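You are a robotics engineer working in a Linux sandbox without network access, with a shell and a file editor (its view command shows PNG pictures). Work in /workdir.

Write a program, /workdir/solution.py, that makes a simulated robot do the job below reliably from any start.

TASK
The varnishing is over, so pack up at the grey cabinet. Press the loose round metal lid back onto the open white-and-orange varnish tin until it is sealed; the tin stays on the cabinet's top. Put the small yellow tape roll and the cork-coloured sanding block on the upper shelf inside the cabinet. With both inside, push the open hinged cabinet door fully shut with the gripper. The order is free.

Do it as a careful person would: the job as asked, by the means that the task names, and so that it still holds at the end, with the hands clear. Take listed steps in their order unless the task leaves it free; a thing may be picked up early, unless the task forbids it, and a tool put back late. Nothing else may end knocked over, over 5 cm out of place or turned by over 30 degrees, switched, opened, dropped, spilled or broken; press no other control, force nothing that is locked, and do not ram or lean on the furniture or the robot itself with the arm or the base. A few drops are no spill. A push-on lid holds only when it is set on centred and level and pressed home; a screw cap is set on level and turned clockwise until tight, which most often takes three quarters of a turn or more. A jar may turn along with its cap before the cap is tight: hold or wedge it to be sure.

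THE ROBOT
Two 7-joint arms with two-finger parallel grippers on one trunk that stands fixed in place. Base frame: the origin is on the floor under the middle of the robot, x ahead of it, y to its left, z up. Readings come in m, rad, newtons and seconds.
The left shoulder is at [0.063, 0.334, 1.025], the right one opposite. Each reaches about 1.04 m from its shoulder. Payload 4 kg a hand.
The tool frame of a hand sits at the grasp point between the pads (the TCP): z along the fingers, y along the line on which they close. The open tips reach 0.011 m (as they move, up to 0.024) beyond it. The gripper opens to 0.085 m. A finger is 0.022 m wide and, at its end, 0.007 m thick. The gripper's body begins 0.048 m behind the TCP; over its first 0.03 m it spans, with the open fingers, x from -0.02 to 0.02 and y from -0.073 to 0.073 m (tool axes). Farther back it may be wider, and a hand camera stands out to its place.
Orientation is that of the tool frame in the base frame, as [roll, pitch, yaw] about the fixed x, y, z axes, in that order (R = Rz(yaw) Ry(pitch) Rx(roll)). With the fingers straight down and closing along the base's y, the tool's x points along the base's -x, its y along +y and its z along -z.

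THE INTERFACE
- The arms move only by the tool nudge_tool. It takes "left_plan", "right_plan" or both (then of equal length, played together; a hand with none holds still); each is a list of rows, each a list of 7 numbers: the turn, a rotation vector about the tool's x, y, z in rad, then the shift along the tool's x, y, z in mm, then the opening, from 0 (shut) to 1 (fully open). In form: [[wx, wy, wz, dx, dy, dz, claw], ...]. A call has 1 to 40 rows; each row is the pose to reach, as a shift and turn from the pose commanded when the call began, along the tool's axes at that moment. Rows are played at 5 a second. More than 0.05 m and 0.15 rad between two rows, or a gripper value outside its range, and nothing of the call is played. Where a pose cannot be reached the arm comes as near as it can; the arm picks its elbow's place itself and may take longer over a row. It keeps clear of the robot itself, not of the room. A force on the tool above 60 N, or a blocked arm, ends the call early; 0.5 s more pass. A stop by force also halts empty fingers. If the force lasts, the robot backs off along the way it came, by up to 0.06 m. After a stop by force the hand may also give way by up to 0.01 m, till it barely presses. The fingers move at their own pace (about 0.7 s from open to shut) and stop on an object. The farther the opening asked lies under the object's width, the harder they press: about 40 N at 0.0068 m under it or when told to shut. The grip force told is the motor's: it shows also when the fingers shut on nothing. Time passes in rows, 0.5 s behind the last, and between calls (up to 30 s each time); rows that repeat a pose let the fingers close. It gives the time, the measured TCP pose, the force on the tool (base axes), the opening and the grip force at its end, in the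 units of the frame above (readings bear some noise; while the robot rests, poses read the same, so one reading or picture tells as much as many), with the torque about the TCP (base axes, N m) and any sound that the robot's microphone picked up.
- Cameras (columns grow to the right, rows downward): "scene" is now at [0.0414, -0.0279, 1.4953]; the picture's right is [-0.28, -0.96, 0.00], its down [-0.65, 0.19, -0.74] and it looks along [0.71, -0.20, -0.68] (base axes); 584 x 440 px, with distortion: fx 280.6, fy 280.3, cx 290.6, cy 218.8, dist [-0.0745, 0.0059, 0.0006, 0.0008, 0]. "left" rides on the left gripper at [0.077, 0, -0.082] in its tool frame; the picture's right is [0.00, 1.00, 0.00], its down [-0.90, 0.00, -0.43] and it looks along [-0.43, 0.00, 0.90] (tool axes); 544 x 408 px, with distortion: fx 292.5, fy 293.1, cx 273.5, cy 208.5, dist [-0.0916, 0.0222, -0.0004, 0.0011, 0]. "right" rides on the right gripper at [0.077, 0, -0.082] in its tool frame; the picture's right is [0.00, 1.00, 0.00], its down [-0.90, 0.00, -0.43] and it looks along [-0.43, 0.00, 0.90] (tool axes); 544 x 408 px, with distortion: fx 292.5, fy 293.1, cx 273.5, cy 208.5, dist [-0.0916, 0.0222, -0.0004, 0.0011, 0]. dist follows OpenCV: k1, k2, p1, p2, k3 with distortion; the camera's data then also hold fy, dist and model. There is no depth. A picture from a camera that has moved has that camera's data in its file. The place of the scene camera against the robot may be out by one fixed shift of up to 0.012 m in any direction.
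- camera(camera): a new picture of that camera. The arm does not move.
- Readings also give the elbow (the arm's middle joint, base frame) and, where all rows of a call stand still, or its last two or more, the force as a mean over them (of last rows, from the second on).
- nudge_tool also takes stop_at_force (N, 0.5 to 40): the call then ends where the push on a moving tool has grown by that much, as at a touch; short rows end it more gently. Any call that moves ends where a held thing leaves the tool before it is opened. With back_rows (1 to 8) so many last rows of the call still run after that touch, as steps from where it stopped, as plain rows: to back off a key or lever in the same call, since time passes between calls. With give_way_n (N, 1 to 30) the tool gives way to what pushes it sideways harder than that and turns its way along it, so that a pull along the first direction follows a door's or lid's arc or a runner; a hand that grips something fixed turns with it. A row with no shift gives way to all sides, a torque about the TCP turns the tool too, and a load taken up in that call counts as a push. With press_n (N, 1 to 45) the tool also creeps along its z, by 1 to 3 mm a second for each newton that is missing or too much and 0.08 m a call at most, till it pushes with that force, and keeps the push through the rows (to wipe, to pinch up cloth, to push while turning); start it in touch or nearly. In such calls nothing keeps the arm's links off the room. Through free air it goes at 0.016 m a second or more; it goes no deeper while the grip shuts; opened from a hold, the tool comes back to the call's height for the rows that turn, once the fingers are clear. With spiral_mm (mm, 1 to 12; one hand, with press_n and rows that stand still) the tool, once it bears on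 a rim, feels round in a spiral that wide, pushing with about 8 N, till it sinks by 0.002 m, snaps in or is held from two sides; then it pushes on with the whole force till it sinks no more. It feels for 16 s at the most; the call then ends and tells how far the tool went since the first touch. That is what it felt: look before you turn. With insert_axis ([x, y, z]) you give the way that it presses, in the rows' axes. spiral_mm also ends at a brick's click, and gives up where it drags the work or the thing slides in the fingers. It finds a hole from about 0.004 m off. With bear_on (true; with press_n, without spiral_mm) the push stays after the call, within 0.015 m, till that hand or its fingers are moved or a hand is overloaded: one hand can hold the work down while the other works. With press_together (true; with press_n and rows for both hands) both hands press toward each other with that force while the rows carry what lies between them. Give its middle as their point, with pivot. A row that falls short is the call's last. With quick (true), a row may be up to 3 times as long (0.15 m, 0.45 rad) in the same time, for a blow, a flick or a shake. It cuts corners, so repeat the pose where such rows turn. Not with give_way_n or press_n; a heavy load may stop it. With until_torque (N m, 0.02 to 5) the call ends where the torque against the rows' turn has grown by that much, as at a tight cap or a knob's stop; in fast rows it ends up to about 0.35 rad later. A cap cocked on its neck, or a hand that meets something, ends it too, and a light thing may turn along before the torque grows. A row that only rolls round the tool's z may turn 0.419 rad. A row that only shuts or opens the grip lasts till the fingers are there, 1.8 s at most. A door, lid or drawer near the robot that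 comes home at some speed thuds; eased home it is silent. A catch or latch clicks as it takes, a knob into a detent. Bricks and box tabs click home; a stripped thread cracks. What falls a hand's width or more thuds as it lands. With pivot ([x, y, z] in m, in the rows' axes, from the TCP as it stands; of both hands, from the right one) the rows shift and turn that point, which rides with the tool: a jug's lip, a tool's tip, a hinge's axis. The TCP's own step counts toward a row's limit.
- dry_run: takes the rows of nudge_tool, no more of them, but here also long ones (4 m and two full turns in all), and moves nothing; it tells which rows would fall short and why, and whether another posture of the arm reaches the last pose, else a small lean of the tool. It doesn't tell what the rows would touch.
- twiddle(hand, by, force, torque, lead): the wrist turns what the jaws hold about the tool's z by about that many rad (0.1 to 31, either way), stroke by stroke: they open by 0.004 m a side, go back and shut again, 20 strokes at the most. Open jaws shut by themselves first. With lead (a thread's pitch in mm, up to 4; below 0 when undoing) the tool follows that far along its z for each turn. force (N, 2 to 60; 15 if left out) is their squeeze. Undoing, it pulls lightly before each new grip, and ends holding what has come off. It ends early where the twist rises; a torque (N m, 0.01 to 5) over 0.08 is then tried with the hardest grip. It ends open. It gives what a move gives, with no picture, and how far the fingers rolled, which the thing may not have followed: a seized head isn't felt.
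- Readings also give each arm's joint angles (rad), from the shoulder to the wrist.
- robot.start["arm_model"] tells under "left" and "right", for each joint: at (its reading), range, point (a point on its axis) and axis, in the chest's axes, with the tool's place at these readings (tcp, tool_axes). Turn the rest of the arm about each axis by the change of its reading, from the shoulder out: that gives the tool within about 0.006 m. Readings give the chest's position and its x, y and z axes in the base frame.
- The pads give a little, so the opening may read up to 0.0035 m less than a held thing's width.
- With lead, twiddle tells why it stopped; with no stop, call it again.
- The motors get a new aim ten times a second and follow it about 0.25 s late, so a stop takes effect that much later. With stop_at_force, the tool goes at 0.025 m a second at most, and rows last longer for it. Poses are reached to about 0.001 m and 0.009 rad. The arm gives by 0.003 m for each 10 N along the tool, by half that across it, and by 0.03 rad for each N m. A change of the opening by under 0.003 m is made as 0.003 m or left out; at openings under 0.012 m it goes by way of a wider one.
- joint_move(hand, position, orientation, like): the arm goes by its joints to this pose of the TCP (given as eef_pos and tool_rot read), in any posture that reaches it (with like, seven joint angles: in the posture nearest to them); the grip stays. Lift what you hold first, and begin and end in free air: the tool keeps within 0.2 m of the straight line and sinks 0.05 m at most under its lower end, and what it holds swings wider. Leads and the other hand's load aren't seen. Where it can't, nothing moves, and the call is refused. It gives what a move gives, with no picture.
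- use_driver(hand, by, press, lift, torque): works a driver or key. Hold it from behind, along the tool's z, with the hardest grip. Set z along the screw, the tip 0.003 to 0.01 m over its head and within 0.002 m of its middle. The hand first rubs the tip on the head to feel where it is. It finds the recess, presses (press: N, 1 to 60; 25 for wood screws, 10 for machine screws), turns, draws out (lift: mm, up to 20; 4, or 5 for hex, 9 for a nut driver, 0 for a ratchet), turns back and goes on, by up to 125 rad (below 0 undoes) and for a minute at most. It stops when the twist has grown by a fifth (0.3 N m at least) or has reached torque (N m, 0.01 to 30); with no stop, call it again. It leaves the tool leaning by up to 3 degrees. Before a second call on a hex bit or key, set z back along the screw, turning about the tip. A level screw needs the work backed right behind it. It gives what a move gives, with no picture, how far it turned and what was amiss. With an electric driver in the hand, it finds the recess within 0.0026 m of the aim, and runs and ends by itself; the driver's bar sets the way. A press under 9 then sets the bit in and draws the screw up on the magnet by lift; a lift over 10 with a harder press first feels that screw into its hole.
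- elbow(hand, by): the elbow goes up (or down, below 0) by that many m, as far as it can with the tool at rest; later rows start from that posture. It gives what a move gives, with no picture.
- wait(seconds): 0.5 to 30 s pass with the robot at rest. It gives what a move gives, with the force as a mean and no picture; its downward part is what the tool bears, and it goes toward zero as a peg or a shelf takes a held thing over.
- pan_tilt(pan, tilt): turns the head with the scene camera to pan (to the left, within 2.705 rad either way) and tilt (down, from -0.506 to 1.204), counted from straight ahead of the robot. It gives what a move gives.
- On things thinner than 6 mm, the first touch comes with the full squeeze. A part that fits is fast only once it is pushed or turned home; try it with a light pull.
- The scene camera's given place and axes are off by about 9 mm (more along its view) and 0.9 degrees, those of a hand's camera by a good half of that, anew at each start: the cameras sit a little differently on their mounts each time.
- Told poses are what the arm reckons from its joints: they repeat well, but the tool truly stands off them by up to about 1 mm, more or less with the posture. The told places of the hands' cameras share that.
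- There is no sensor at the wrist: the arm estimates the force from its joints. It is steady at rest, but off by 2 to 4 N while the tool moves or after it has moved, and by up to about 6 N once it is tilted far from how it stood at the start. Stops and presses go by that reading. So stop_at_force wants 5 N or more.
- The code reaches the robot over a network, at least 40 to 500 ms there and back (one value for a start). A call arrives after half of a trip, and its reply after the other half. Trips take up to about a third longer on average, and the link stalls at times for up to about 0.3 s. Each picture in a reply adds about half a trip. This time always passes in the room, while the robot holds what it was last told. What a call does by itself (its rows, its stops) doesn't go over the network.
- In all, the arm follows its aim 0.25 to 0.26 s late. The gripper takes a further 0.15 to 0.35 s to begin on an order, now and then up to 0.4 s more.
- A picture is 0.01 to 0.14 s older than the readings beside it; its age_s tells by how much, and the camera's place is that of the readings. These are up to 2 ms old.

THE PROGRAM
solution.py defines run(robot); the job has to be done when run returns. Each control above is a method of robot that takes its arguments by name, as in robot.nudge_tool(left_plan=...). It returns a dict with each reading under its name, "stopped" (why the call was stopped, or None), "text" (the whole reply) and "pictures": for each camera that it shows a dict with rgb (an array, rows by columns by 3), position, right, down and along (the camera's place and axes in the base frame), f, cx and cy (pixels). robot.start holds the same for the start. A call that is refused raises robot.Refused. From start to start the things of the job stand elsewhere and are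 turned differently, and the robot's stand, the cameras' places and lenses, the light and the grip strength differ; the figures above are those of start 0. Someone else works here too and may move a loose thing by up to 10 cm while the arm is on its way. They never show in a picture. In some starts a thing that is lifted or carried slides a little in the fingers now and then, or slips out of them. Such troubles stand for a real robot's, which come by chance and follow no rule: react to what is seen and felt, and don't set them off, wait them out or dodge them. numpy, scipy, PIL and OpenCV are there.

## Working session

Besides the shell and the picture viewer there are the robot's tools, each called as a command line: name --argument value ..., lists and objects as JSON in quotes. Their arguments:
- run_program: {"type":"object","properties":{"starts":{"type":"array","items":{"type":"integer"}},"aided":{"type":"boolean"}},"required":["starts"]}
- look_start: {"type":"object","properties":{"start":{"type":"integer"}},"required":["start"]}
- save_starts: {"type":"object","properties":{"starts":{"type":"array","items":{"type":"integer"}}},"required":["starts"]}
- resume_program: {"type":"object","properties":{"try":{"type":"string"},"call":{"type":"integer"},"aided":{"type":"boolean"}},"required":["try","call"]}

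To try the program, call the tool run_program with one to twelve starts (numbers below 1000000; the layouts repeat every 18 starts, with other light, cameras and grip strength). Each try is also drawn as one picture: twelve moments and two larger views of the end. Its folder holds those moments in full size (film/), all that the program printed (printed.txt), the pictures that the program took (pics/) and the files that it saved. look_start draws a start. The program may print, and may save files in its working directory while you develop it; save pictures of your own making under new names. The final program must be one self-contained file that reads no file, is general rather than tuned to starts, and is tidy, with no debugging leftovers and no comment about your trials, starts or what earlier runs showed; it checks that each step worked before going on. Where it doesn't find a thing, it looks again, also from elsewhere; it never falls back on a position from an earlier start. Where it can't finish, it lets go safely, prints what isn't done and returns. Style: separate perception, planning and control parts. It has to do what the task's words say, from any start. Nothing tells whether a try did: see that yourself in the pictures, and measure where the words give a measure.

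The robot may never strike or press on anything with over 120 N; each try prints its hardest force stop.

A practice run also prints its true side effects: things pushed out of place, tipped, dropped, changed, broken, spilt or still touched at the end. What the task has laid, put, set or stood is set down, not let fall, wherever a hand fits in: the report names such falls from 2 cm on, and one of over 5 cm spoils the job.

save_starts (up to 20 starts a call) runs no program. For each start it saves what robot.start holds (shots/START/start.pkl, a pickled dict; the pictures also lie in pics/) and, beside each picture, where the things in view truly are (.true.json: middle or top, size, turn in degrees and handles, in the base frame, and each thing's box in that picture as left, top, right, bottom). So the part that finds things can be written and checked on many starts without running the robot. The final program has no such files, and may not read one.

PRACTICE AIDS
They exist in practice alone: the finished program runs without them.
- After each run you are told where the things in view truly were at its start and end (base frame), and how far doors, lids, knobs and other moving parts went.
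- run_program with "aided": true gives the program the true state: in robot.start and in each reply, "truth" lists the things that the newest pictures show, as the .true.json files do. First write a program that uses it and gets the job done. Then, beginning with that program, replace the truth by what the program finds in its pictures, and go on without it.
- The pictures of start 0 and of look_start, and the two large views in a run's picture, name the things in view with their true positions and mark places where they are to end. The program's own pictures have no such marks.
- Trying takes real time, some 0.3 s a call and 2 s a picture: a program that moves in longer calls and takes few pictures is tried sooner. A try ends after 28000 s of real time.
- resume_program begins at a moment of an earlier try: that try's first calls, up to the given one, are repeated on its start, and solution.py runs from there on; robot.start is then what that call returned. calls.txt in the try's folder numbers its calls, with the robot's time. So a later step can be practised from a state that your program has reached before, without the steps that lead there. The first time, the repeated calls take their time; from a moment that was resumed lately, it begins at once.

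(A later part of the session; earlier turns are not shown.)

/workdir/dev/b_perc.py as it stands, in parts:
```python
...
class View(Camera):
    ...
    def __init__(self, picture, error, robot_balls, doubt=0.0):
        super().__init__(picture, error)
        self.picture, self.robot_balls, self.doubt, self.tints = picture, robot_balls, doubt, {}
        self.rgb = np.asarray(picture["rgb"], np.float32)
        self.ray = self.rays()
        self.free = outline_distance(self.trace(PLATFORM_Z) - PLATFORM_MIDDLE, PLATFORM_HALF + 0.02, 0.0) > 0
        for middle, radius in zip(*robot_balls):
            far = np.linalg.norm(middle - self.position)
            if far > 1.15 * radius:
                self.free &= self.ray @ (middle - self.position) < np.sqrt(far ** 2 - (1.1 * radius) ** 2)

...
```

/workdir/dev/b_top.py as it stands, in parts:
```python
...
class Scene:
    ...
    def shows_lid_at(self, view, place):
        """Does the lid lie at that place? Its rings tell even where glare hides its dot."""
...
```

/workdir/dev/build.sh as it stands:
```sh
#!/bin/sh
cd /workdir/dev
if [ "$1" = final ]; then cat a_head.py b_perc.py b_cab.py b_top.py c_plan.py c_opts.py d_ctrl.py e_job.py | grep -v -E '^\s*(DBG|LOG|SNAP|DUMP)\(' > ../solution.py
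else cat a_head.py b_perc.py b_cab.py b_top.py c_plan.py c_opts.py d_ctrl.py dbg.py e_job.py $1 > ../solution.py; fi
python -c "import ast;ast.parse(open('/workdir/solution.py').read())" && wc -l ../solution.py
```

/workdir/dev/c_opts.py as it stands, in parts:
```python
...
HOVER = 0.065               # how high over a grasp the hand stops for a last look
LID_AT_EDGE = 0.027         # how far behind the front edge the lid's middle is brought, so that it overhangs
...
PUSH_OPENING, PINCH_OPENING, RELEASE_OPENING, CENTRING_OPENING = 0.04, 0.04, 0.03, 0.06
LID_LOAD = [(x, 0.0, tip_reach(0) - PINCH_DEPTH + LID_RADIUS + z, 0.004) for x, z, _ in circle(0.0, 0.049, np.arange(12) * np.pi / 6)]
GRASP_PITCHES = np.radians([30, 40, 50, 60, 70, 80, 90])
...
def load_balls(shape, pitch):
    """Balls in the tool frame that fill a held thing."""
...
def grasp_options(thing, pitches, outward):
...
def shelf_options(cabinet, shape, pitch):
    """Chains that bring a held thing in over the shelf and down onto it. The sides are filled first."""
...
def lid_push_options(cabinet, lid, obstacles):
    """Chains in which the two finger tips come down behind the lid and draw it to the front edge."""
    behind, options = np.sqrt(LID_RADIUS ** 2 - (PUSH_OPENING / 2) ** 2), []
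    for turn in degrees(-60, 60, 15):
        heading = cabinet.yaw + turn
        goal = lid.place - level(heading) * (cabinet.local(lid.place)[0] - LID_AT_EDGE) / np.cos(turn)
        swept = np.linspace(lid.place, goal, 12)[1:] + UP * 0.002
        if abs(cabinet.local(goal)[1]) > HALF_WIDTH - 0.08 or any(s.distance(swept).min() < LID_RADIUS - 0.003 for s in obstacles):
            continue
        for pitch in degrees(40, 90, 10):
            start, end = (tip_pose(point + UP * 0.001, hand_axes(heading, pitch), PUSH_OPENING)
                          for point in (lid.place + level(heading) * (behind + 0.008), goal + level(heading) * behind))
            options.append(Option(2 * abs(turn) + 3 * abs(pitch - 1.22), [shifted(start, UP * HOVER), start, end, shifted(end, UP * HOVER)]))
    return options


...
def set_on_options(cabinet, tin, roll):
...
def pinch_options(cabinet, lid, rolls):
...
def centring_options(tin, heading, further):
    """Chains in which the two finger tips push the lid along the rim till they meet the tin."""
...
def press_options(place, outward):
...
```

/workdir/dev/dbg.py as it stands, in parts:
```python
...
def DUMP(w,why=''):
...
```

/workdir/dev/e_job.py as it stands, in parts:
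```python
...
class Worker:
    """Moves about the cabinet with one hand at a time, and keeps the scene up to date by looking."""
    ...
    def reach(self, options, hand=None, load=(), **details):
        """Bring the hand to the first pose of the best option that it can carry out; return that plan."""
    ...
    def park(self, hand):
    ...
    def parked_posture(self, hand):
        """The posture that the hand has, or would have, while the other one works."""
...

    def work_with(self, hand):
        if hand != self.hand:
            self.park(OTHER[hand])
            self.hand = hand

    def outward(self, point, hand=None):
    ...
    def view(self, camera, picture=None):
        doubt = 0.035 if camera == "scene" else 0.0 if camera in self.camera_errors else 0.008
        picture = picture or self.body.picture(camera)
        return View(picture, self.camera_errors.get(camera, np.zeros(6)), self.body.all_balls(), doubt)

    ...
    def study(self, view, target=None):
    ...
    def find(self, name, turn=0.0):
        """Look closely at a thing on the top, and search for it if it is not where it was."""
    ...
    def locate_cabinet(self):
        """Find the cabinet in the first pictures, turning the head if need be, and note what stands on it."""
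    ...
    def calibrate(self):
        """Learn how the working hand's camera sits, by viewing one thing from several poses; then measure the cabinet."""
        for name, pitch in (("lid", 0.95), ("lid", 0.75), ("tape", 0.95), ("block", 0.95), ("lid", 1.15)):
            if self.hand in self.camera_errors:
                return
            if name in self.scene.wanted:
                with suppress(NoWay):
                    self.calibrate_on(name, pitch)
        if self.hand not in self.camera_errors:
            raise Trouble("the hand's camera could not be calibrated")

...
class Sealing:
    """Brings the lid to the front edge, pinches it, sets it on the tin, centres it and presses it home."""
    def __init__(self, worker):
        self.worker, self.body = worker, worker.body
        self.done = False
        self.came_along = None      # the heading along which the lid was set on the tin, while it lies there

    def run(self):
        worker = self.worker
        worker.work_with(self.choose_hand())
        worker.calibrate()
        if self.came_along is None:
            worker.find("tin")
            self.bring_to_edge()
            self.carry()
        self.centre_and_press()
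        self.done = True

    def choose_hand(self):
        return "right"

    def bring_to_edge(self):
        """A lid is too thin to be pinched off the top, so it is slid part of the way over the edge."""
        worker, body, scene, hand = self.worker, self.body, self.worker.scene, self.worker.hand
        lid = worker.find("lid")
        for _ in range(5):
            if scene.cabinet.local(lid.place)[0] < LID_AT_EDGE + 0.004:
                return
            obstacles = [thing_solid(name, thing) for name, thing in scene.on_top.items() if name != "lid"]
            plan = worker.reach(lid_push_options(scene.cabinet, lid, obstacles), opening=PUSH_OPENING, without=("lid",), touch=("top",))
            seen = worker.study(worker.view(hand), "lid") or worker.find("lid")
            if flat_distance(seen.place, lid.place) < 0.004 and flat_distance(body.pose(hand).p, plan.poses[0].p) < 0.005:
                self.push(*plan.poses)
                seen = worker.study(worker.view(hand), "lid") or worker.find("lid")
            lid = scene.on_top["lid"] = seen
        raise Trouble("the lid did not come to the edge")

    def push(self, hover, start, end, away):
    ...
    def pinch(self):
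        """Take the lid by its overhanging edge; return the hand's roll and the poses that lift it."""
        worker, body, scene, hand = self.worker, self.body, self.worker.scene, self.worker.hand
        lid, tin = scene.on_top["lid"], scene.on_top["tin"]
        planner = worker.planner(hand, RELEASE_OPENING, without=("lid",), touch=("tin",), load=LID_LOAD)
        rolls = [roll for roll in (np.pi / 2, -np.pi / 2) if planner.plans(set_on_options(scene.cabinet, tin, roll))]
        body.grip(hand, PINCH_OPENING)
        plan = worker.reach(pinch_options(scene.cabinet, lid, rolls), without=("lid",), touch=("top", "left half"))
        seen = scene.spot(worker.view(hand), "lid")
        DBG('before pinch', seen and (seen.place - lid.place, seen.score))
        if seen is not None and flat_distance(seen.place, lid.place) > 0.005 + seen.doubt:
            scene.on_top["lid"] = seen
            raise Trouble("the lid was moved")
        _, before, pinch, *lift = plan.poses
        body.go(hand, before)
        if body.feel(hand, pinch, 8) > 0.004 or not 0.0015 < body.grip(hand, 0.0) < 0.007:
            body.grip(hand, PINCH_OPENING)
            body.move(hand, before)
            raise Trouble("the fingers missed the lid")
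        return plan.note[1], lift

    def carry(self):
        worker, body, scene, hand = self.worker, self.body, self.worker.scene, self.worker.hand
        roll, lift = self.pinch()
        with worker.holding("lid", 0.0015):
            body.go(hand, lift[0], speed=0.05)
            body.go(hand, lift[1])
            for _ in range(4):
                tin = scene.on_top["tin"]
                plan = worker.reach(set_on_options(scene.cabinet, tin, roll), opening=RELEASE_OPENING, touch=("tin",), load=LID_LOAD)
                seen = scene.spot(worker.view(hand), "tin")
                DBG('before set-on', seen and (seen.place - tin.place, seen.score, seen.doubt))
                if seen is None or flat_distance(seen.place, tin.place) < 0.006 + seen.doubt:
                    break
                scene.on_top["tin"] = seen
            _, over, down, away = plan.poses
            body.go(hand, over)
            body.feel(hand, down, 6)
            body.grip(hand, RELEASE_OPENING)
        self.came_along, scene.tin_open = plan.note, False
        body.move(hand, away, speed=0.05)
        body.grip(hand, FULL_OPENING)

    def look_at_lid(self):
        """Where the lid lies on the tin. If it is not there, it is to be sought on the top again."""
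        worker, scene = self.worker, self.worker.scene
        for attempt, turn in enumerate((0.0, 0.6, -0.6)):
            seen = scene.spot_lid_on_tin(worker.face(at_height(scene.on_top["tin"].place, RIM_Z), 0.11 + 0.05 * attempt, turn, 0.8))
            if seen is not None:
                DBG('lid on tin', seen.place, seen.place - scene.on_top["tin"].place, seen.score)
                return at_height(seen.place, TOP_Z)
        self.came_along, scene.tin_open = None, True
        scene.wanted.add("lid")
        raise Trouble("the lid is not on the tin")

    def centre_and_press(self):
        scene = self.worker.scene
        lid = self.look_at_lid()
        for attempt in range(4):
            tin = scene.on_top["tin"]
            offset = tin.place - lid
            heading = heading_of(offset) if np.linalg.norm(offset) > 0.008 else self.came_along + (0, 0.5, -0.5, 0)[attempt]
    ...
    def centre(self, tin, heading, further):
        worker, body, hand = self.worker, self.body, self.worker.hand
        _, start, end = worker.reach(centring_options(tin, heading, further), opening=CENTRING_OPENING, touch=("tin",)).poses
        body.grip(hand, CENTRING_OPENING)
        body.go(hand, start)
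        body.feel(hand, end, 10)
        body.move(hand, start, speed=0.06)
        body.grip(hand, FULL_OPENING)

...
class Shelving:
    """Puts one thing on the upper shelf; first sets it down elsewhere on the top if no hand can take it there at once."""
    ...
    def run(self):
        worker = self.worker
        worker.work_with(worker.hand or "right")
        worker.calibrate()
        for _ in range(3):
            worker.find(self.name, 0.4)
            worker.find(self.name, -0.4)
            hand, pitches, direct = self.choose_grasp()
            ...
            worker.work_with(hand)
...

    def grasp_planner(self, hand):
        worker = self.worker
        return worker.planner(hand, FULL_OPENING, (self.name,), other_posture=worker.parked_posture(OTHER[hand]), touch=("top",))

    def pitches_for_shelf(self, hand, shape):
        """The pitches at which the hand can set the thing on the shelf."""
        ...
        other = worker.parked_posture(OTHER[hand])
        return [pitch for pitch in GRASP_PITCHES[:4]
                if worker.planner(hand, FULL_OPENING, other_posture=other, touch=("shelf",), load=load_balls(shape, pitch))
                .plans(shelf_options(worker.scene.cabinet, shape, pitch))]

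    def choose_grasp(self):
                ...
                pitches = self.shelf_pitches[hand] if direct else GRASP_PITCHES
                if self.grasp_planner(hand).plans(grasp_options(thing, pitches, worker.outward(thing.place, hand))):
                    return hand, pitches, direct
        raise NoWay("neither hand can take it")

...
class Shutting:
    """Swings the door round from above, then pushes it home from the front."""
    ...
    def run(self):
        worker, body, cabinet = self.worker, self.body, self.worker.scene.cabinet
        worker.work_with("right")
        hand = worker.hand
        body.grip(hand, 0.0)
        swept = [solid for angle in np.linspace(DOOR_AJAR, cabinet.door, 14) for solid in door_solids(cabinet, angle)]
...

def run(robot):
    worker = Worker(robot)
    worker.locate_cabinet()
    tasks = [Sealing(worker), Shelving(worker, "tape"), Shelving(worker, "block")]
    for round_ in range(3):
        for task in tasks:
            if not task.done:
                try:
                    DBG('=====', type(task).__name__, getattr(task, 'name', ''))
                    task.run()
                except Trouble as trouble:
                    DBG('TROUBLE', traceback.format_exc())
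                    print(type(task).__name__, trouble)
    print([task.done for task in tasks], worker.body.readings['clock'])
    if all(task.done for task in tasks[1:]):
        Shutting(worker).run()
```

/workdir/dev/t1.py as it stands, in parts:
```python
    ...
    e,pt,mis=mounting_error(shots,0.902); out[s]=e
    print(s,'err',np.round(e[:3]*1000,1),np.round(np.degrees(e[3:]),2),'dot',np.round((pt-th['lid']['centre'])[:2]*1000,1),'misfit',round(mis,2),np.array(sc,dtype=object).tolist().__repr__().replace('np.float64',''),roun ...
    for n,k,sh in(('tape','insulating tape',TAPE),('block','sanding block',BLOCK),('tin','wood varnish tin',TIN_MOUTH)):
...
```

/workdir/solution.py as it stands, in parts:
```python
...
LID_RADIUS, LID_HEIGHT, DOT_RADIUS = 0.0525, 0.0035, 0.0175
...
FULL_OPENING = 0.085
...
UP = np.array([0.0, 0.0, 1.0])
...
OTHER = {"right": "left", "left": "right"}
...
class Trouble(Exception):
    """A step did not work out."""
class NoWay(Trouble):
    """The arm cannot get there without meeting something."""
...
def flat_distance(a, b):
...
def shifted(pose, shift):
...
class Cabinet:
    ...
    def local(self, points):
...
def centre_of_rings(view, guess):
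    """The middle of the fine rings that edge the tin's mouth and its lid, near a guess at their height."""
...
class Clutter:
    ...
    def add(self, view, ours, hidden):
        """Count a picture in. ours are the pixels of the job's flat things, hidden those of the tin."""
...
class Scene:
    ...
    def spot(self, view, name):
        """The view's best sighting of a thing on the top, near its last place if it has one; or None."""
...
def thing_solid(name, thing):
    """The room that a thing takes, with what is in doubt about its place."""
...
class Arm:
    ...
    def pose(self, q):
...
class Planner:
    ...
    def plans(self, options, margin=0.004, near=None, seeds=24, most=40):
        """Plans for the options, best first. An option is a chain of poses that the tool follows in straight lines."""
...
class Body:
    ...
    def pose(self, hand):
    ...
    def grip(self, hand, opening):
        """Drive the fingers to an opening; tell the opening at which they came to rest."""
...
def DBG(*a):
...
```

```bash
cd /workdir/dev; python - <<'E'
def sub(f,a,b):
    s=open(f).read(); assert s.count(a)==1,(f,a,s.count(a)); open(f,'w').write(s.replace(a,b))
f='e_job.py'
sub(f,'''    def work_with(self, hand):
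        if hand != self.hand:
            self.park(OTHER[hand])
            self.hand = hand
''','''    def could(self, hand, options, **details):
        """Could the hand carry out one of the options, with the other one parked?"""
        return bool(self.planner(hand, other_posture=self.parked_posture(OTHER[hand]), **details).plans(options))

    def work_with(self, hand):
        if hand != self.hand:
            self.park(OTHER[hand])
            self.hand = hand
        self.calibrate()

    def reach_with_either(self, options, **details):
        """As reach, but the other hand takes over where the working one finds no way."""
        try:
            return self.reach(options, **details)
        except NoWay:
            if not self.could(OTHER[self.hand], options, **details):
                raise
        self.work_with(OTHER[self.hand])
        return self.reach(options, **details)
''')
sub(f,'0.0 if camera in self.camera_errors else 0.008','0.0 if camera in self.camera_errors else 0.012')
sub(f,'''(("lid", 0.95), ("lid", 0.75), ("tape", 0.95), ("block", 0.95), ("lid", 1.15))''','''(("lid", 0.8), ("lid", 0.6), ("tape", 0.9), ("block", 0.9), ("lid", 1.1))''')
sub(f,'''        worker.work_with(self.choose_hand())
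        worker.calibrate()
        if self.came_along is None:
            worker.find("tin")
''','''        if self.came_along is None:
            worker.find("tin")
''')
sub(f,'''    def choose_hand(self):
        return "right"

''','')
sub(f,'''        worker, body, scene, hand = self.worker, self.body, self.worker.scene, self.worker.hand
        lid = worker.find("lid")
        for _ in range(5):
            if scene.cabinet.local(lid.place)[0] < LID_AT_EDGE + 0.004:
                return
            obstacles = [thing_solid(name, thing) for name, thing in scene.on_top.items() if name != "lid"]
            plan = worker.reach(lid_push_options(scene.cabinet, lid, obstacles), opening=PUSH_OPENING, without=("lid",), touch=("top",))
            seen = worker.study(worker.view(hand), "lid") or worker.find("lid")
            if flat_distance(seen.place, lid.place) < 0.004 and flat_distance(body.pose(hand).p, plan.poses[0].p) < 0.005:
                self.push(*plan.poses)
                seen = worker.study(worker.view(hand), "lid") or worker.find("lid")
            lid = scene.on_top["lid"] = seen
        raise Trouble("the lid did not come to the edge")
''','''        worker, scene = self.worker, self.worker.scene
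        for _ in range(5):
            lid = worker.find("lid")
            if scene.cabinet.local(lid.place)[0] < LID_AT_EDGE + 0.004:
                return
            obstacles = [thing_solid(name, thing) for name, thing in scene.on_top.items() if name != "lid"]
            options = lid_push_options(scene.cabinet, lid, obstacles)
            plan = worker.reach_with_either(options, opening=PUSH_OPENING, without=("lid",), touch=("top",))
            view = worker.view(worker.hand)
            seen = scene.spot(view, "lid")
            DBG('before push', seen and (seen.place - lid.place, seen.score), centre_of_rings(view, lid.place + UP * LID_HEIGHT))
            if flat_distance(seen.place, lid.place) < 0.005 if seen else scene.shows_lid_at(view, lid.place):
                self.push(*plan.poses)
                scene.on_top["lid"] = lid._replace(place=plan.note)
        raise Trouble("the lid did not come to the edge")
''')
sub('c_opts.py','''[shifted(start, UP * HOVER), start, end, shifted(end, UP * HOVER)]))''','''[shifted(start, UP * HOVER), start, end, shifted(end, UP * HOVER)], goal))''')
sub(f,'''        worker, body, scene, hand = self.worker, self.body, self.worker.scene, self.worker.hand
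        lid, tin = scene.on_top["lid"], scene.on_top["tin"]
        planner = worker.planner(hand, RELEASE_OPENING, without=("lid",), touch=("tin",), load=LID_LOAD)
        rolls = [roll for roll in (np.pi / 2, -np.pi / 2) if planner.plans(set_on_options(scene.cabinet, tin, roll))]
        body.grip(hand, PINCH_OPENING)
        plan = worker.reach(pinch_options(scene.cabinet, lid, rolls), without=("lid",), touch=("top", "left half"))
''','''        worker, body, scene = self.worker, self.body, self.worker.scene
        lid, tin = scene.on_top["lid"], scene.on_top["tin"]
        pinching = dict(opening=PINCH_OPENING, without=("lid",), touch=("top",))
        setting = dict(opening=RELEASE_OPENING, without=("lid",), touch=("tin",), load=LID_LOAD)
        for hand in (worker.hand, OTHER[worker.hand]):
            rolls = [roll for roll in (np.pi / 2, -np.pi / 2) if worker.could(hand, set_on_options(scene.cabinet, tin, roll), **setting)]
            options = pinch_options(scene.cabinet, lid, rolls)
            if worker.could(hand, options, **pinching):
                break
        else:
            raise NoWay("neither hand can bring the lid to the tin")
        worker.work_with(hand)
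        plan = worker.reach(options, **pinching)
''')
sub(f,'''        _, before, pinch, *lift = plan.poses
''','''        _, before, pinch, *lift = plan.poses
        body.grip(hand, PINCH_OPENING)
''')
sub(f,'''        worker, body, scene, hand = self.worker, self.body, self.worker.scene, self.worker.hand
        roll, lift = self.pinch()
''','''        roll, lift = self.pinch()
        worker, body, scene, hand = self.worker, self.body, self.worker.scene, self.worker.hand
''')
sub(f,'''        self.came_along, scene.tin_open = plan.note, False
''','''        self.came_along = plan.note
        scene.wanted.discard("tin")
''')
sub(f,'''        self.came_along, scene.tin_open = None, True
        scene.wanted.add("lid")
''','''        self.came_along = None
        scene.wanted |= {"tin", "lid"}
''')
sub(f,'''        worker, body, hand = self.worker, self.body, self.worker.hand
        _, start, end = worker.reach(centring_options(tin, heading, further), opening=CENTRING_OPENING, touch=("tin",)).poses
''','''        _, start, end = self.worker.reach_with_either(centring_options(tin, heading, further), opening=CENTRING_OPENING, touch=("tin",)).poses
        body, hand = self.body, self.worker.hand
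''')
sub(f,'''        worker, body, hand = self.worker, self.body, self.worker.hand
        hover, over, on_lid = worker.reach(press_options(place, worker.outward(place)), opening=0.0, touch=("tin",)).poses
''','''        hover, over, on_lid = self.worker.reach_with_either(press_options(place, self.worker.outward(place)), opening=0.0, touch=("tin",)).poses
        body, hand = self.body, self.worker.hand
''')
sub(f,'''        worker.work_with(worker.hand or "right")
        worker.calibrate()
        for _ in range(3):''','''        for _ in range(3):''')
sub(f,'''    def grasp_planner(self, hand):
        worker = self.worker
        return worker.planner(hand, FULL_OPENING, (self.name,), other_posture=worker.parked_posture(OTHER[hand]), touch=("top",))

''','')
sub(f,'''        worker = self.worker
        other = worker.parked_posture(OTHER[hand])
        return [pitch for pitch in GRASP_PITCHES[:4]
                if worker.planner(hand, FULL_OPENING, other_posture=other, touch=("shelf",), load=load_balls(shape, pitch))
                .plans(shelf_options(worker.scene.cabinet, shape, pitch))]
''','''        return [pitch for pitch in GRASP_PITCHES[:4]
                if self.worker.could(hand, shelf_options(self.worker.scene.cabinet, shape, pitch),
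                                     opening=FULL_OPENING, touch=("shelf",), load=load_balls(shape, pitch))]
''')
sub(f,'''                if self.grasp_planner(hand).plans(grasp_options(thing, pitches, worker.outward(thing.place, hand))):
''','''                options = grasp_options(thing, pitches, worker.outward(thing.place, hand))
                if worker.could(hand, options, opening=FULL_OPENING, without=(self.name,), touch=("top",)):
''')
s=open(f).read()
a=s.index('def run(robot):')
s=s[:a]+'''def run(robot):
    worker = Worker(robot)
    worker.locate_cabinet()
    shelving = [Shelving(worker, "tape"), Shelving(worker, "block")]
    shutting = Shutting(worker)
    tasks = [*shelving, shutting, Sealing(worker)]
    for hand in ("right", "left"):
        for task in tasks:
            for _ in range(3):
                if task.done or task is shutting and not all(each.done for each in shelving):
                    break
                try:
                    DBG('=====', type(task).__name__, getattr(task, 'name', ''))
                    worker.work_with(hand)
                    task.run()
                except Trouble as trouble:
                    DBG('TROUBLE', traceback.format_exc())
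                    DUMP(worker)
                    print(type(task).__name__, trouble)
                    if isinstance(trouble, NoWay):
                        break
    DUMP(worker, 'end')
    print([task.done for task in tasks], worker.body.readings['clock'])
'''
s=s.replace('''        worker.work_with("right")
        hand = worker.hand
        body.grip(hand, 0.0)''','''        hand = worker.hand
        body.grip(hand, 0.0)''')
open(f,'w').write(s)
E
./build.sh; cd ..; python -m pyflakes solution.py 2>&1 | head
```

```text
1801 ../solution.py
python3.13: No module named pyflakes
```

run_program --starts '[2,3]' --aided true

```text
start 2: the program ran to its end; ended at 363 s after 131 calls; force stops 0; side effects: none; picture: runs/012_start2/film.png
truly, at the start (base frame, m): wood varnish tin middle [0.653, 0.077, 0.958], turned 8.0 degrees; insulating tape middle [0.57, 0.219, 0.909], turned 132.0 degrees; top grey cabinet shelf top [0.626, 0.272, 0.482], turned -45.0 degrees; sanding block middle [0.398, 0.34, 0.915], turned -43.0 degrees; right grey cabinet door middle [0.598, -0.28, 0.47], turned to 100.0 degrees (shut 0.0, open 105.0); lid middle [0.44, 0.211, 0.902], turned -45.0 degrees; dustpan middle [0.539, 0.479, 0.932], turned -45.0 degrees
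truly, at the end (base frame, m): wood varnish tin middle [0.653, 0.077, 0.958], turned 8.0 degrees; insulating tape middle [0.723, 0.001, 0.491], turned -80.0 degrees; top grey cabinet shelf top [0.626, 0.272, 0.482], turned -45.0 degrees; sanding block middle [0.398, 0.34, 0.915], turned -43.0 degrees; right grey cabinet door middle [0.598, -0.28, 0.47], turned to 100.0 degrees (shut 0.0, open 105.0); dustpan middle [0.539, 0.479, 0.932], turned -45.0 degrees; lid middle [0.653, 0.077, 1.019], turned -92.0 degrees
truly, parts that move: right grey cabinet door turns from 0 (shut) to 105 (open) degrees: 100 at the start, 100 to 100 on the way, 100 at the end; left grey cabinet door turns from 0 (shut) to 105 (open) degrees: 0 at the start, 0 to 0 on the way, 0 at the end
Shelving neither hand can take it
Shelving neither hand can take it
[True, False, False, True] 362.9

start 3: the program ran to its end; ended at 1532 s after 571 calls; force stops 0; side effects: none; picture: runs/012_start3/film.png
truly, at the start (base frame, m): wood varnish tin middle [0.73, -0.431, 0.958], turned -126.0 degrees; insulating tape middle [0.929, -0.306, 0.909], turned 1.0 degrees; top grey cabinet shelf top [0.835, -0.35, 0.482], turned -90.0 degrees; sanding block middle [0.682, -0.083, 0.915], turned -172.0 degrees; right grey cabinet door middle [0.425, -0.721, 0.47], turned to 100.0 degrees (shut 0.0, open 105.0); lid middle [0.66, -0.201, 0.902], turned -90.0 degrees
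truly, at the end (base frame, m): wood varnish tin middle [0.767, -0.462, 0.958], turned -123.0 degrees; insulating tape middle [0.929, -0.306, 0.909], turned 1.0 degrees; sanding block middle [0.716, -0.568, 0.497], turned 180.0 degrees; right grey cabinet door middle [0.425, -0.721, 0.47], turned to 100.0 degrees (shut 0.0, open 105.0); lid middle [0.767, -0.462, 1.019], turned -113.0 degrees; ear defenders middle [0.91, -0.461, 0.941], turned -10.0 degrees; dustpan middle [0.92, -0.081, 0.932], turned -90.0 degrees
truly, parts that move: right grey cabinet door turns from 0 (shut) to 105 (open) degrees: 100 at the start, 100 to 100 on the way, 100 at the end; left grey cabinet door turns from 0 (shut) to 105 (open) degrees: 0 at the start, 0 to 0 on the way, 0 at the end
Shelving neither hand can take it
Shelving neither hand can take it
Sealing the lid did not snap home
Sealing the lid did not snap home
Sealing the lid did not snap home
Shelving neither hand can take it
Shelving it slipped out of the fingers
Sealing the lid did not snap home
Sealing the lid did not snap home
Sealing the lid did not snap home
[False, True, False, False] 1530.9
```

```bash
cd /workdir/runs; grep -v '^   \.' 012_start2/log.txt | sed 's/np.float64//g;s/np.float32//g' | grep -v '^  \|^$' | cut -c1-200; ls 012_start2
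```

```text
cabinet [0.4444 0.1307 0.    ] [44.0114 99.9245] 0.23441622
start tin(0.641 0.087 52 s0.88 d45) lid(0.438 0.219 128 s0.96 d15) tape(0.572 0.229 -172 s0.85 d16) block(0.394 0.351 138 s0.99 d15)
===== Shelving tape
plan 108 156 0.87 None [-0.8103 -0.3048  0.2964  1.8554  0.0878  1.5785  2.1418] route 1
plan 111 80 2.61 None [ 0.5534 -0.0623  0.0322  1.9676 -0.753   0.7431  1.157 ] route 1
calibration 5 [ 0.0019 -0.0022  0.0081 -0.002  -0.0034 -0.0053] [0.4393 0.2083 0.9035] 0.14099157595680367
plan 264 277 0.94 None [-0.5895 -0.3213 -0.6895  2.3078 -0.9745  0.4802  1.0242] route 1
cabinet [0.4566 0.1027 0.    ] [45.0021 99.866 ] 0.6558152
study None None tin(0.641 0.087 52 s0.88 d45) lid(0.437 0.203 59 s0.89 d16) tape(0.569 0.219 68 s0.89 d8) block(0.394 0.351 138 s0.99 d15)
study None None tin(0.641 0.087 52 s0.88 d45) lid(0.439 0.208 45 s0.89 d4) tape(0.571 0.218 -136 s0.88 d5) block(0.397 0.338 137 s0.91 d5)
study None None tin(0.641 0.087 52 s0.88 d45) lid(0.440 0.208 -154 s0.92 d3) tape(0.571 0.218 -136 s0.88 d5) block(0.398 0.338 137 s0.94 d4)
study None None tin(0.641 0.087 52 s0.88 d45) lid(0.439 0.208 -180 s0.98 d3) tape(0.569 0.218 70 s0.90 d3) block(0.398 0.338 137 s0.94 d4)
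study None None tin(0.641 0.087 52 s0.88 d45) lid(0.439 0.208 -180 s0.98 d3) tape(0.569 0.218 70 s0.90 d3) block(0.398 0.338 137 s0.94 d4)
study None None tin(0.653 0.074 107 s0.89 d8) lid(0.439 0.208 -180 s0.98 d3) tape(0.569 0.218 70 s0.90 d3) block(0.398 0.338 137 s0.94 d4)
plan 236 340 0.66 None [ 0.327   0.6162 -0.5312  1.3078 -0.0017  0.7444  0.5391] route 1
study tape (array([0.5694, 0.2179, 0.9   ]), (0.91), (0.0019)) tin(0.653 0.074 107 s0.89 d8) lid(0.439 0.209 0 s0.83 d2) tape(0.569 0.218 -145 s0.91 d2) block(0.398 0.338 137 s0.94 d4)
plan 257 289 0.65 None [ 1.1441  0.5519  0.2272  1.3365  0.2767  0.753  -0.7061] route 2
study tape (array([0.5691, 0.2185, 0.9   ]), (0.91), (0.0019)) tin(0.653 0.074 107 s0.89 d8) lid(0.438 0.210 -180 s0.87 d2) tape(0.569 0.219 -164 s0.91 d2) block(0.398 0.338 137 s0.94 d4)
grasp tape left [30. 40. 50. 60. 70. 80. 90.] False
plan 108 166 1.2 None [-0.4015 -0.3697  0.5251  1.8611  0.1823  1.6035  0.9029] route 1
plan 112 90 2.06 None [-0.3222 -0.4044 -0.3195  1.9545 -0.2809  1.1643  0.3792] route 1
calibration 4 [-0.0064  0.0001  0.0067  0.0021  0.0105 -0.0034] [0.4396 0.2104 0.9035] 0.3260976179548436
study None None tin(0.653 0.074 107 s0.89 d8) lid(0.440 0.210 49 s0.90 d3) tape(0.569 0.219 -164 s0.91 d2) block(0.397 0.339 137 s0.98 d3)
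study None None tin(0.653 0.074 107 s0.89 d8) lid(0.440 0.210 49 s0.90 d3) tape(0.569 0.219 -164 s0.91 d2) block(0.398 0.340 137 s0.98 d2)
study None None tin(0.653 0.074 107 s0.89 d8) lid(0.439 0.211 45 s0.97 d2) tape(0.569 0.219 -164 s0.91 d2) block(0.398 0.340 137 s0.98 d2)
study None None tin(0.653 0.074 107 s0.89 d8) lid(0.439 0.211 45 s0.97 d2) tape(0.569 0.219 -164 s0.91 d2) block(0.398 0.340 137 s0.98 d2)
study None None tin(0.653 0.074 107 s0.89 d8) lid(0.439 0.211 45 s0.97 d2) tape(0.569 0.219 -164 s0.91 d2) block(0.398 0.340 137 s0.98 d2)
plan 252 309 0.87 ((-0.3490658503988659), (1.2217304763960306)) [-0.3341  0.4157 -0.7185  1.7041  0.3558  0.7883 -0.1543] route 2
study tape (array([0.5688, 0.2189, 0.9   ]), (0.89), (0.0014)) tin(0.653 0.074 107 s0.89 d8) lid(0.439 0.211 45 s0.97 d2) tape(0.569 0.219 -148 s0.89 d1) block(0.398 0.340 137 s0.98 d2)
plan 822 300 1.94 (array([0.5167, 0.1628, 0.9   ]), (0.83117923556407)) [ 0.3784  0.4355 -0.2845  1.5717  0.5112  1.1631 -1.6761] route 1
plan 264 265 0.41 None [ 0.3659 -0.0023 -0.3533  2.0991  0.6676  0.6896 -1.207 ] route 1
study tape (array([0.5165, 0.1625, 0.9   ]), (0.92), (0.0019)) tin(0.653 0.074 107 s0.89 d8) lid(0.438 0.210 90 s0.98 d2) block(0.398 0.340 137 s0.98 d2) tape(0.517 0.163 -154 s0.92 d2)
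plan 264 340 0.86 None [ 0.1599 -0.0093  0.1995  2.1063  2.4627 -0.7118 -1.8909] route 1
study tape (array([0.5173, 0.1627, 0.9   ]), (0.92), (0.0019)) tin(0.653 0.074 107 s0.89 d8) lid(0.438 0.210 90 s0.98 d2) block(0.398 0.340 137 s0.98 d2) tape(0.517 0.163 -147 s0.92 d2)
grasp tape left [30. 40. 50. 60.] True
plan 144 261 0.44 ((-0.8726646259971648), (0.8726646259971648)) [-0.0173  0.2188 -0.0531  2.0794  2.1258 -0.5844 -1.4983] route 1
study tape (array([0.516 , 0.1638, 0.9   ]), (0.9), (0.0014)) tin(0.653 0.074 107 s0.89 d8) lid(0.438 0.210 90 s0.98 d2) block(0.398 0.340 137 s0.98 d2) tape(0.516 0.164 -149 s0.90 d1)
plan 126 72 0.84 [0.7217 0.0002 0.482 ] [-1.8599 -1.593  -2.4361  0.9478 -0.0333  0.7561 -1.7386] route None
plan 126 72 0.86 [0.6652 0.0568 0.482 ] [ 1.0894  1.5556  0.1271  0.8023  0.6133  1.0949 -2.2332] route 3
REFUSED it found no way there; nothing moved [ 0.7652  0.2652 -0.2249  1.6742  1.2742 -0.0586 -1.896 ]
plan 126 72 0.92 [0.7217 0.0002 0.482 ] [ 1.4101  1.6655  0.9585  0.9867  2.7133 -0.7943  1.587 ] route 3
shelf tape (array([ 0.1164, -0.2608,  0.482 ]), array([0.0015, 0.0005, 0.    ]), (0.8902979250919802))
===== Shelving block
plan 108 141 1.41 None [ 0.403   0.575   2.5143  1.8656  2.8114 -1.7492  2.1312] route 3
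plan 264 275 0.71 None [ 0.5866  0.6224 -0.5845  1.2773  0.0528  0.7769  0.4957] route 1
study block (array([0.3975, 0.3373, 0.9   ]), (0.99), (0.0019)) tin(0.653 0.074 107 s0.89 d8) lid(0.438 0.210 90 s0.98 d2) block(0.397 0.337 137 s0.99 d2)
plan 264 69 1.4 None [ 0.903   0.4943 -0.2072  1.4043 -0.0053  0.6486  0.1802] route 1
study block (array([0.3971, 0.3381, 0.9   ]), (0.97), (0.0019)) tin(0.653 0.074 107 s0.89 d8) lid(0.438 0.210 90 s0.98 d2) block(0.397 0.338 137 s0.97 d2)
TROUBLE Traceback (most recent call last):
<run_path>.NoWay: neither hand can take it
DUMP 1 
===== Sealing 
plan 264 334 0.31 None [ 0.594   0.3585  0.0038  1.3315 -0.0133  0.8408  0.0209] route 1
study tin (array([0.6518, 0.076 , 0.9   ]), (0.92), (0.0019)) tin(0.652 0.076 89 s0.92 d2) lid(0.438 0.210 90 s0.98 d2) block(0.397 0.338 137 s0.97 d2)
plan 264 238 0.36 None [ 0.8607  0.313  -0.1188  1.771   0.0776  0.4496 -0.0542] route 1
study lid (array([0.4389, 0.209 , 0.9   ]), (0.98), (0.0019)) tin(0.652 0.076 89 s0.92 d2) lid(0.439 0.209 159 s0.98 d2) block(0.397 0.338 137 s0.97 d2)
plan 54 152 0.45 [0.4137 0.1838 0.9   ] [ 0.961   0.7972 -0.0202  0.8919  0.0872  1.1106 -0.2123] route 1
before push None (array([0.4376, 0.2088, 0.9035]), (2.3554902))
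touch 0.00012927686753839637
plan 264 250 0.49 None [ 0.8455  0.2381 -0.1389  1.8774  0.0725  0.4181 -0.0511] route 1
study lid (array([0.4126, 0.1807, 0.9   ]), (0.99), (0.0019)) tin(0.652 0.076 89 s0.92 d2) lid(0.413 0.181 90 s0.99 d2) block(0.397 0.338 137 s0.97 d2)
plan 14 1 2.3 ((0.6109023665912774), 1.5707963267948966) [ 1.3289  0.7934 -0.2373  2.4195 -0.8856 -1.7372 -1.5082] route 2
before pinch (array([-0.003 , -0.0007,  0.    ]), (0.9666048237476809))
plan 12 13 0.69 -0.26176225940588727 [ 1.3372  0.8278  0.2643  1.4533 -1.6214 -1.3298 -0.7013] route 1
before set-on (array([-0.0028,  0.0014,  0.    ]), (0.72640485), (0.003424045959452862))
plan 264 371 0.79 None [ 0.7364  0.3064  0.1924  1.6327 -0.1946  0.4279  0.1763] route 1
lid on tin [0.6315 0.0817 1.017 ] [-0.0203  0.0057  0.117 ] 0.9547325102880658
plan 9 27 1.46 None [ 1.0425  0.8068 -0.3202  1.3981 -1.5813 -1.5286  0.9704] route 1
plan 264 368 0.76 None [ 0.0723  0.4028 -0.7459  1.6094 -2.4685 -0.5058  2.6105] route 2
lid on tin [0.6516 0.0748 1.017 ] [-0.0003 -0.0012  0.117 ] 0.9512987012987013
plan 42 204 0.52 ((0.6075150669451228), (1.0471975511965976)) [ 0.119   0.8908 -1.4269  0.9811 -1.9601 -1.3751  2.6207] route 1
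===== Shelving block
plan 108 158 1.66 None [-0.2876 -0.3412  0.5502  1.5146 -2.9547 -1.9153  0.8756] route 1
plan 264 207 2.0 None [ 0.2729 -0.3913 -0.277   2.321   0.5032  0.8894 -1.2174] route 1
study block (array([0.3963, 0.3386, 0.9   ]), (0.98), (0.0019)) tin(0.652 0.075 89 s0.92 d2) block(0.396 0.339 137 s0.98 d2)
plan 264 304 1.02 None [ 1.2428 -1.015   0.5896  2.3339  0.7637  1.1643 -0.4704] route 1
study block (array([0.397 , 0.3399, 0.9   ]), (0.97), (0.0019)) tin(0.652 0.075 89 s0.92 d2) block(0.397 0.340 137 s0.97 d2)
TROUBLE Traceback (most recent call last):
<run_path>.NoWay: neither hand can take it
DUMP 2 
DUMP 3 end
calls.txt
dump1.pkl
dump2.pkl
dump3.pkl
film
film.png
log.txt
pics
printed.txt
solution.py
```

```bash
cd /workdir/runs; grep -v '^   \.' 012_start3/log.txt | sed 's/np.float64//g;s/np.float32//g' | grep -v '^  \|^$' | cut -c1-180 | head -120
```

```text
cabinet [ 0.5974 -0.3424  0.    ] [ 0.4047 98.9325] 0.23931316
start tin(0.726 -0.426 157 s0.91 d50) tape(0.930 -0.303 165 s0.87 d52) lid(0.669 -0.202 156 s0.94 d19) block(0.692 -0.081 -172 s0.89 d19)
===== Shelving tape
plan 108 180 1.06 None [-0.4353 -0.3626  0.509   1.8614  0.1737  1.5996  1.9683] route 1
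plan 111 156 2.21 None [ 1.8041 -0.7021  0.7643  2.1547  1.1632  1.136  -1.1433] route 1
calibration 5 [-0.0015  0.0004 -0.0017  0.0015 -0.0012 -0.0075] [ 0.6594 -0.2009  0.9035] 0.2722370050852305
plan 264 322 0.94 None [ 1.0941 -0.5976  0.8935  2.1039  0.9488  1.0549 -0.9564] route 1
cabinet [ 0.5977 -0.3485  0.    ] [  0.097  100.1892] 0.68023866
study None None tin(0.726 -0.426 157 s0.91 d50) tape(0.930 -0.303 165 s0.87 d52) lid(0.659 -0.200 45 s0.93 d16) block(0.692 -0.081 -172 s0.89 d19)
study None None tin(0.728 -0.432 168 s0.94 d6) tape(0.930 -0.305 148 s0.90 d12) lid(0.659 -0.201 -164 s0.95 d4) block(0.682 -0.083 -171 s0.89 d5)
study None None tin(0.728 -0.432 168 s0.94 d6) tape(0.930 -0.305 148 s0.90 d12) lid(0.660 -0.201 -180 s0.96 d3) block(0.683 -0.083 -171 s0.93 d3)
study None None tin(0.727 -0.431 166 s0.90 d3) tape(0.930 -0.305 148 s0.90 d12) lid(0.660 -0.201 -180 s0.96 d3) block(0.683 -0.083 -171 s0.93 d3)
study None None tin(0.727 -0.431 166 s0.90 d3) tape(0.931 -0.306 163 s0.86 d12) lid(0.660 -0.201 -180 s0.96 d3) block(0.683 -0.083 -171 s0.93 d3)
study None None tin(0.727 -0.431 166 s0.90 d3) tape(0.929 -0.305 165 s0.83 d12) lid(0.660 -0.201 -180 s0.96 d3) block(0.683 -0.083 -171 s0.93 d3)
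plan 260 426 0.85 None [ 2.6664 -1.1019  1.8195  0.7207  0.9552  1.1679  0.2131] route 1
study tape (array([ 0.9295, -0.3061,  0.9   ]), (0.89), (0.002)) tin(0.727 -0.431 166 s0.90 d3) tape(0.930 -0.306 177 s0.89 d2) lid(0.660 -0.201 -180 s0.96 d3) block(0.683 -0.083 -
plan 260 414 1.09 None [ 0.5319  1.0991  1.4437  0.7334 -1.0723  1.2309 -0.1425] route 1
study tape (array([ 0.9293, -0.3061,  0.9   ]), (0.91), (0.002)) tin(0.727 -0.431 166 s0.90 d3) tape(0.929 -0.306 -173 s0.91 d2) lid(0.660 -0.201 -180 s0.96 d3) block(0.683 -0.083 
TROUBLE Traceback (most recent call last):
<run_path>.NoWay: neither hand can take it
DUMP 1 
===== Shelving block
plan 264 388 0.73 None [ 0.6088  0.4187  0.6776  1.6003 -0.8838  0.9106  1.2128] route 1
study block (array([ 0.682 , -0.0845,  0.9   ]), (0.94), (0.002)) tin(0.727 -0.431 166 s0.90 d3) tape(0.929 -0.306 -173 s0.91 d2) lid(0.660 -0.202 142 s0.95 d2) block(0.682 -0.084 
plan 264 318 0.77 None [ 1.4312  0.8169  1.5968  1.6237 -0.9425  0.954   0.2207] route 2
study block (array([ 0.6811, -0.0832,  0.9   ]), (0.97), (0.002)) tin(0.727 -0.431 166 s0.90 d3) tape(0.929 -0.306 -173 s0.91 d2) lid(0.660 -0.202 142 s0.95 d2) block(0.681 -0.083 
TROUBLE Traceback (most recent call last):
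<run_path>.NoWay: neither hand can take it
DUMP 2 
===== Sealing 
plan 264 398 0.44 None [ 0.7306  0.5467  1.4836  1.5053 -0.9134  1.0838  0.6802] route 1
study tin (array([ 0.73 , -0.431,  0.9  ]), (0.96), (0.002)) tin(0.730 -0.431 64 s0.96 d2) tape(0.929 -0.306 -173 s0.91 d2) lid(0.660 -0.202 142 s0.95 d2) block(0.681 -0.083 -172 s
plan 264 343 0.38 None [ 1.1751  0.4231  1.3315  1.9397 -0.9667  0.6668  0.887 ] route 1
study lid (array([ 0.6599, -0.2014,  0.9   ]), (0.99), (0.002)) tin(0.730 -0.431 64 s0.96 d2) tape(0.929 -0.306 -173 s0.91 d2) lid(0.660 -0.201 135 s0.99 d2) block(0.681 -0.083 -17
plan 42 317 0.35 [ 0.6244 -0.2014  0.9   ] [ 0.7397  0.8923  1.2207  1.159  -0.9267  1.2444  0.3163] route 1
before push None (array([ 0.6589, -0.2014,  0.9035]), (2.8715048))
touch 2.301446139292996e-05
plan 264 328 0.5 None [ 1.325   0.3273  1.4151  2.0366 -0.8782  0.5905  0.8507] route 1
study lid (array([ 0.6233, -0.2019,  0.9   ]), (0.99), (0.002)) tin(0.730 -0.431 64 s0.96 d2) tape(0.929 -0.306 -173 s0.91 d2) lid(0.623 -0.202 -138 s0.99 d2) block(0.681 -0.083 -1
plan 108 172 1.06 None [ 0.955   0.3839  2.6755  1.8632 -0.1693  1.6239 -0.3532] route 1
plan 112 141 1.39 None [ 0.8975  0.3507  0.2172  1.4113 -0.1438  0.7797  0.1173] route 1
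calibration 5 [-0.0027 -0.0002  0.0022 -0.0043 -0.003  -0.0063] [ 0.6226 -0.1994  0.9035] 0.32841149860854557
study None None tin(0.730 -0.431 64 s0.96 d2) tape(0.929 -0.306 -173 s0.91 d2) lid(0.623 -0.199 94 s0.93 d3) block(0.681 -0.083 -172 s0.97 d2)
study None None tin(0.730 -0.431 64 s0.96 d2) tape(0.929 -0.306 -173 s0.91 d2) lid(0.623 -0.200 135 s0.96 d2) block(0.681 -0.082 -171 s0.97 d2)
study None None tin(0.730 -0.431 64 s0.96 d2) tape(0.929 -0.306 -173 s0.91 d2) lid(0.622 -0.200 125 s0.96 d2) block(0.681 -0.082 -171 s0.97 d2)
study None None tin(0.730 -0.431 64 s0.96 d2) tape(0.929 -0.306 -173 s0.91 d2) lid(0.622 -0.200 125 s0.96 d2) block(0.681 -0.082 -171 s0.97 d2)
study None None tin(0.730 -0.431 64 s0.96 d2) tape(0.929 -0.306 -173 s0.91 d2) lid(0.622 -0.200 125 s0.96 d2) block(0.681 -0.082 -171 s0.97 d2)
plan 14 41 1.09 ((0.0016931724427830257), -1.5707963267948966) [ 1.1877  1.0078 -0.1801  1.4474 -1.2563 -1.503  -0.866 ] route 1
before pinch (array([-0.0055,  0.0026,  0.    ]), (0.9864341085271318))
plan 12 33 0.42 -0.5219056031555158 [ 0.9746  1.0433 -0.1842  0.9627 -0.8741 -0.7326 -0.6591] route 1
before set-on (array([-0.0052,  0.0054,  0.    ]), (0.7422644), (0.003487081948365746))
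plan 264 363 1.17 None [ 0.8377  1.0096 -0.0269  0.534   0.0192  0.6382  0.0042] route 1
lid on tin [ 0.7103 -0.4172  1.017 ] [-0.0197  0.0139  0.117 ] 0.9524838012958964
plan 9 66 0.83 None [ 1.3624  1.0185  0.8313  1.1329 -0.1546 -0.0471 -0.5574] route 1
plan 264 361 1.05 None [ 0.7817  1.0239 -0.2707  0.5271  0.3156  0.6489 -0.104 ] route 2
lid on tin [ 0.7283 -0.4298  1.017 ] [-0.0018  0.0013  0.117 ] 0.943609022556391
plan 108 190 1.2 None [-0.6287 -0.3282  0.4048  1.8589  0.1272  1.5859  1.0158] route 2
plan 42 225 0.58 ((-0.8544791361822738), (1.0471975511965976)) [ 0.5742  0.9559  1.6666  0.9711 -0.9207  1.4724 -0.3006] route 1
plan 9 77 1.72 None [-0.3229  0.3097  0.032   2.3709  0.423  -0.8822 -0.1995] route 2
plan 264 417 0.55 None [-0.3585  0.2271 -0.2483  1.7494  0.1479  0.389  -0.1145] route 2
lid on tin [ 0.7298 -0.4313  1.017 ] [ 0.0016 -0.0016  0.117 ] 0.9453551912568307
plan 42 297 0.38 ((-0.14209091702723822), (1.0471975511965976)) [-0.2878  0.4732 -0.2311  1.1753  0.1455  0.9821 -0.081 ] route 1
plan 9 76 0.74 None [ 1.185   1.2375  1.5498  1.5706 -0.0645  0.6794 -1.2668] route 2
plan 264 418 0.68 None [-0.0999  0.2167  0.0733  1.7534 -0.0845  0.3879  0.0882] route 2
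lid on tin [ 0.7317 -0.4347  1.017 ] [ 0.0019 -0.0033  0.117 ] 0.9520295202952029
plan 42 299 0.38 ((-0.14658698897517985), (1.0471975511965976)) [-0.0844  0.464   0.1303  1.176  -0.0934  0.9826  0.0702] route 1
plan 9 92 0.71 None [ 1.0882  0.6151  1.1113  2.2116 -0.7273 -0.5053 -0.0545] route 2
plan 264 418 0.5 None [ 0.2158  0.2305  0.4727  1.7576 -0.3665  0.4118  0.3348] route 2
lid on tin [ 0.7359 -0.4372  1.017 ] [ 0.0042 -0.0025  0.117 ] 0.957089552238806
plan 42 269 0.39 ((-0.14934688300142102), (1.0471975511965976)) [ 0.1301  0.4989  0.5233  1.1677 -0.3575  1.0221  0.2334] route 1
TROUBLE Traceback (most recent call last):
<run_path>.Trouble: the lid did not snap home
DUMP 3 
===== Sealing 
plan 264 411 0.28 None [ 0.1849  0.2395  0.4412  1.7432 -0.3532  0.4135  0.3214] route 1
lid on tin [ 0.7366 -0.4374  1.017 ] [ 0.0007 -0.0002  0.117 ] 0.9279279279279279
plan 9 92 0.49 None [ 0.6954  0.4291  0.5048  2.2021 -0.9854 -0.7931  0.3395] route 1
plan 264 411 0.52 None [ 0.2034  0.2409  0.4649  1.7439 -0.3703  0.4158  0.3363] route 2
lid on tin [ 0.7368 -0.4374  1.017 ] [ 0.0009 -0.0002  0.117 ] 0.9595588235294118
plan 42 270 0.39 ((-0.14947474079387804), (1.0471975511965976)) [ 0.1222  0.4998  0.5105  1.1635 -0.3497  1.022   0.228 ] route 1
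plan 9 76 1.3 None [-0.7028  0.3643 -0.4226  2.3276  0.3222 -0.8095 -0.0059] route 2
plan 264 411 0.52 None [-0.4345  0.2569 -0.3398  1.7186  0.2354  0.4015 -0.1884] route 2
lid on tin [ 0.7383 -0.4377  1.017 ] [ 0.0015 -0.0002  0.117 ] 0.956442831215971
plan 42 253 0.39 ((-0.14950738515466142), (1.0471975511965976)) [-0.3746  0.5154 -0.3903  1.1321  0.2636  1.0089 -0.1497] route 1
plan 9 75 0.78 None [ 1.1591  1.2357  1.5412  1.5531 -0.0625  0.6725 -1.2662] route 2
plan 264 410 0.69 None [-0.1297  0.238   0.0461  1.725  -0.0662  0.3943  0.0713] route 2
lid on tin [ 0.7399 -0.4411  1.017 ] [ 0.0016 -0.0034  0.117 ] 0.9470802919708029
plan 42 253 0.38 ((-0.15403369122539784), (1.0471975511965976)) [-0.0977  0.4878  0.124   1.1373 -0.0916  0.9972  0.0672] route 1
plan 9 92 0.65 None [ 1.1626  0.8     1.3679  2.1953 -0.2401 -0.3714 -0.6287] route 2
plan 264 424 0.52 None [ 0.1905  0.2514  0.4586  1.73   -0.3745  0.4199  0.3381] route 2
lid on tin [ 0.7446 -0.4437  1.017 ] [ 0.0046 -0.0026  0.117 ] 0.9516728624535316
TROUBLE Traceback (most recent call last):
<run_path>.Trouble: the lid did not snap home
DUMP 4 
===== Sealing 
plan 264 424 0.05 None [ 0.1857  0.251   0.4524  1.7299 -0.37    0.4193  0.3342] route 1
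lid on tin [ 0.7446 -0.4437  1.017 ] [ 0.0047 -0.0026  0.117 ] 0.948051948051948
plan 9 92 0.45 None [ 0.6917  0.4358  0.5211  2.1943 -0.9669 -0.7784  0.3275] route 1
plan 264 424 0.52 None [ 0.1905  0.2514  0.4586  1.73   -0.3745  0.4199  0.3381] route 2
lid on tin [ 0.7447 -0.4437  1.017 ] [ 0.0048 -0.0026  0.117 ] 0.9536178107606679
plan 9 77 1.06 None [-0.714   0.372  -0.4282  2.315   0.3318 -0.8023 -0.0077] route 2
plan 264 424 0.53 None [-0.4272  0.2642 -0.3274  1.7079  0.2311  0.404  -0.1841] route 2
lid on tin [ 0.7446 -0.4438  1.017 ] [ 0.0047 -0.0027  0.117 ] 0.9534450651769087
plan 9 77 0.76 None [-2.1047 -1.0348 -1.9375  1.4992  0.4986  0.7165 -1.6906] route 2
plan 264 409 0.82 None [-0.386   0.2593 -0.2739  1.7094  0.1866  0.4009 -0.1463] route 2
lid on tin [ 0.7449 -0.4444  1.017 ] [ 0.005  -0.0033  0.117 ] 0.9440298507462687
plan 9 92 0.55 None [ 0.6875  0.4447  0.5352  2.182  -0.9525 -0.7629  0.3184] route 1
plan 264 424 0.52 None [ 0.1905  0.2514  0.4586  1.73   -0.3745  0.4199  0.3381] route 2
lid on tin [ 0.745  -0.4444  1.017 ] [ 0.0051 -0.0033  0.117 ] 0.9284403669724771
TROUBLE Traceback (most recent call last):
<run_path>.Trouble: the lid did not snap home
DUMP 5 
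===== Shelving tape
plan 108 183 0.98 None [-0.4019 -0.3702  0.5245  1.8622  0.1824  1.603   0.9027] route 1
plan 259 234 2.97 None [ 0.9386  1.0172  0.7097  0.7676 -0.6372  0.5417  0.0584] route 2
study tape (array([ 0.9274, -0.3038,  0.9   ]), (0.91), (0.0031)) tin(0.740 -0.441 64 s0.96 d2) tape(0.927 -0.304 145 s0.91 d3) block(0.681 -0.082 -171 s0.97 d2)
plan 264 226 2.46 None [ 0.6263  0.9641  0.2695  0.7715 -0.7571  0.5595  0.6624] route 2
study tape (array([ 0.9281, -0.3035,  0.9   ]), (0.92), (0.0031)) tin(0.740 -0.441 64 s0.96 d2) tape(0.928 -0.304 143 s0.92 d3) block(0.681 -0.082 -171 s0.97 d2)
TROUBLE Traceback (most recent call last):
<run_path>.NoWay: neither hand can take it
```

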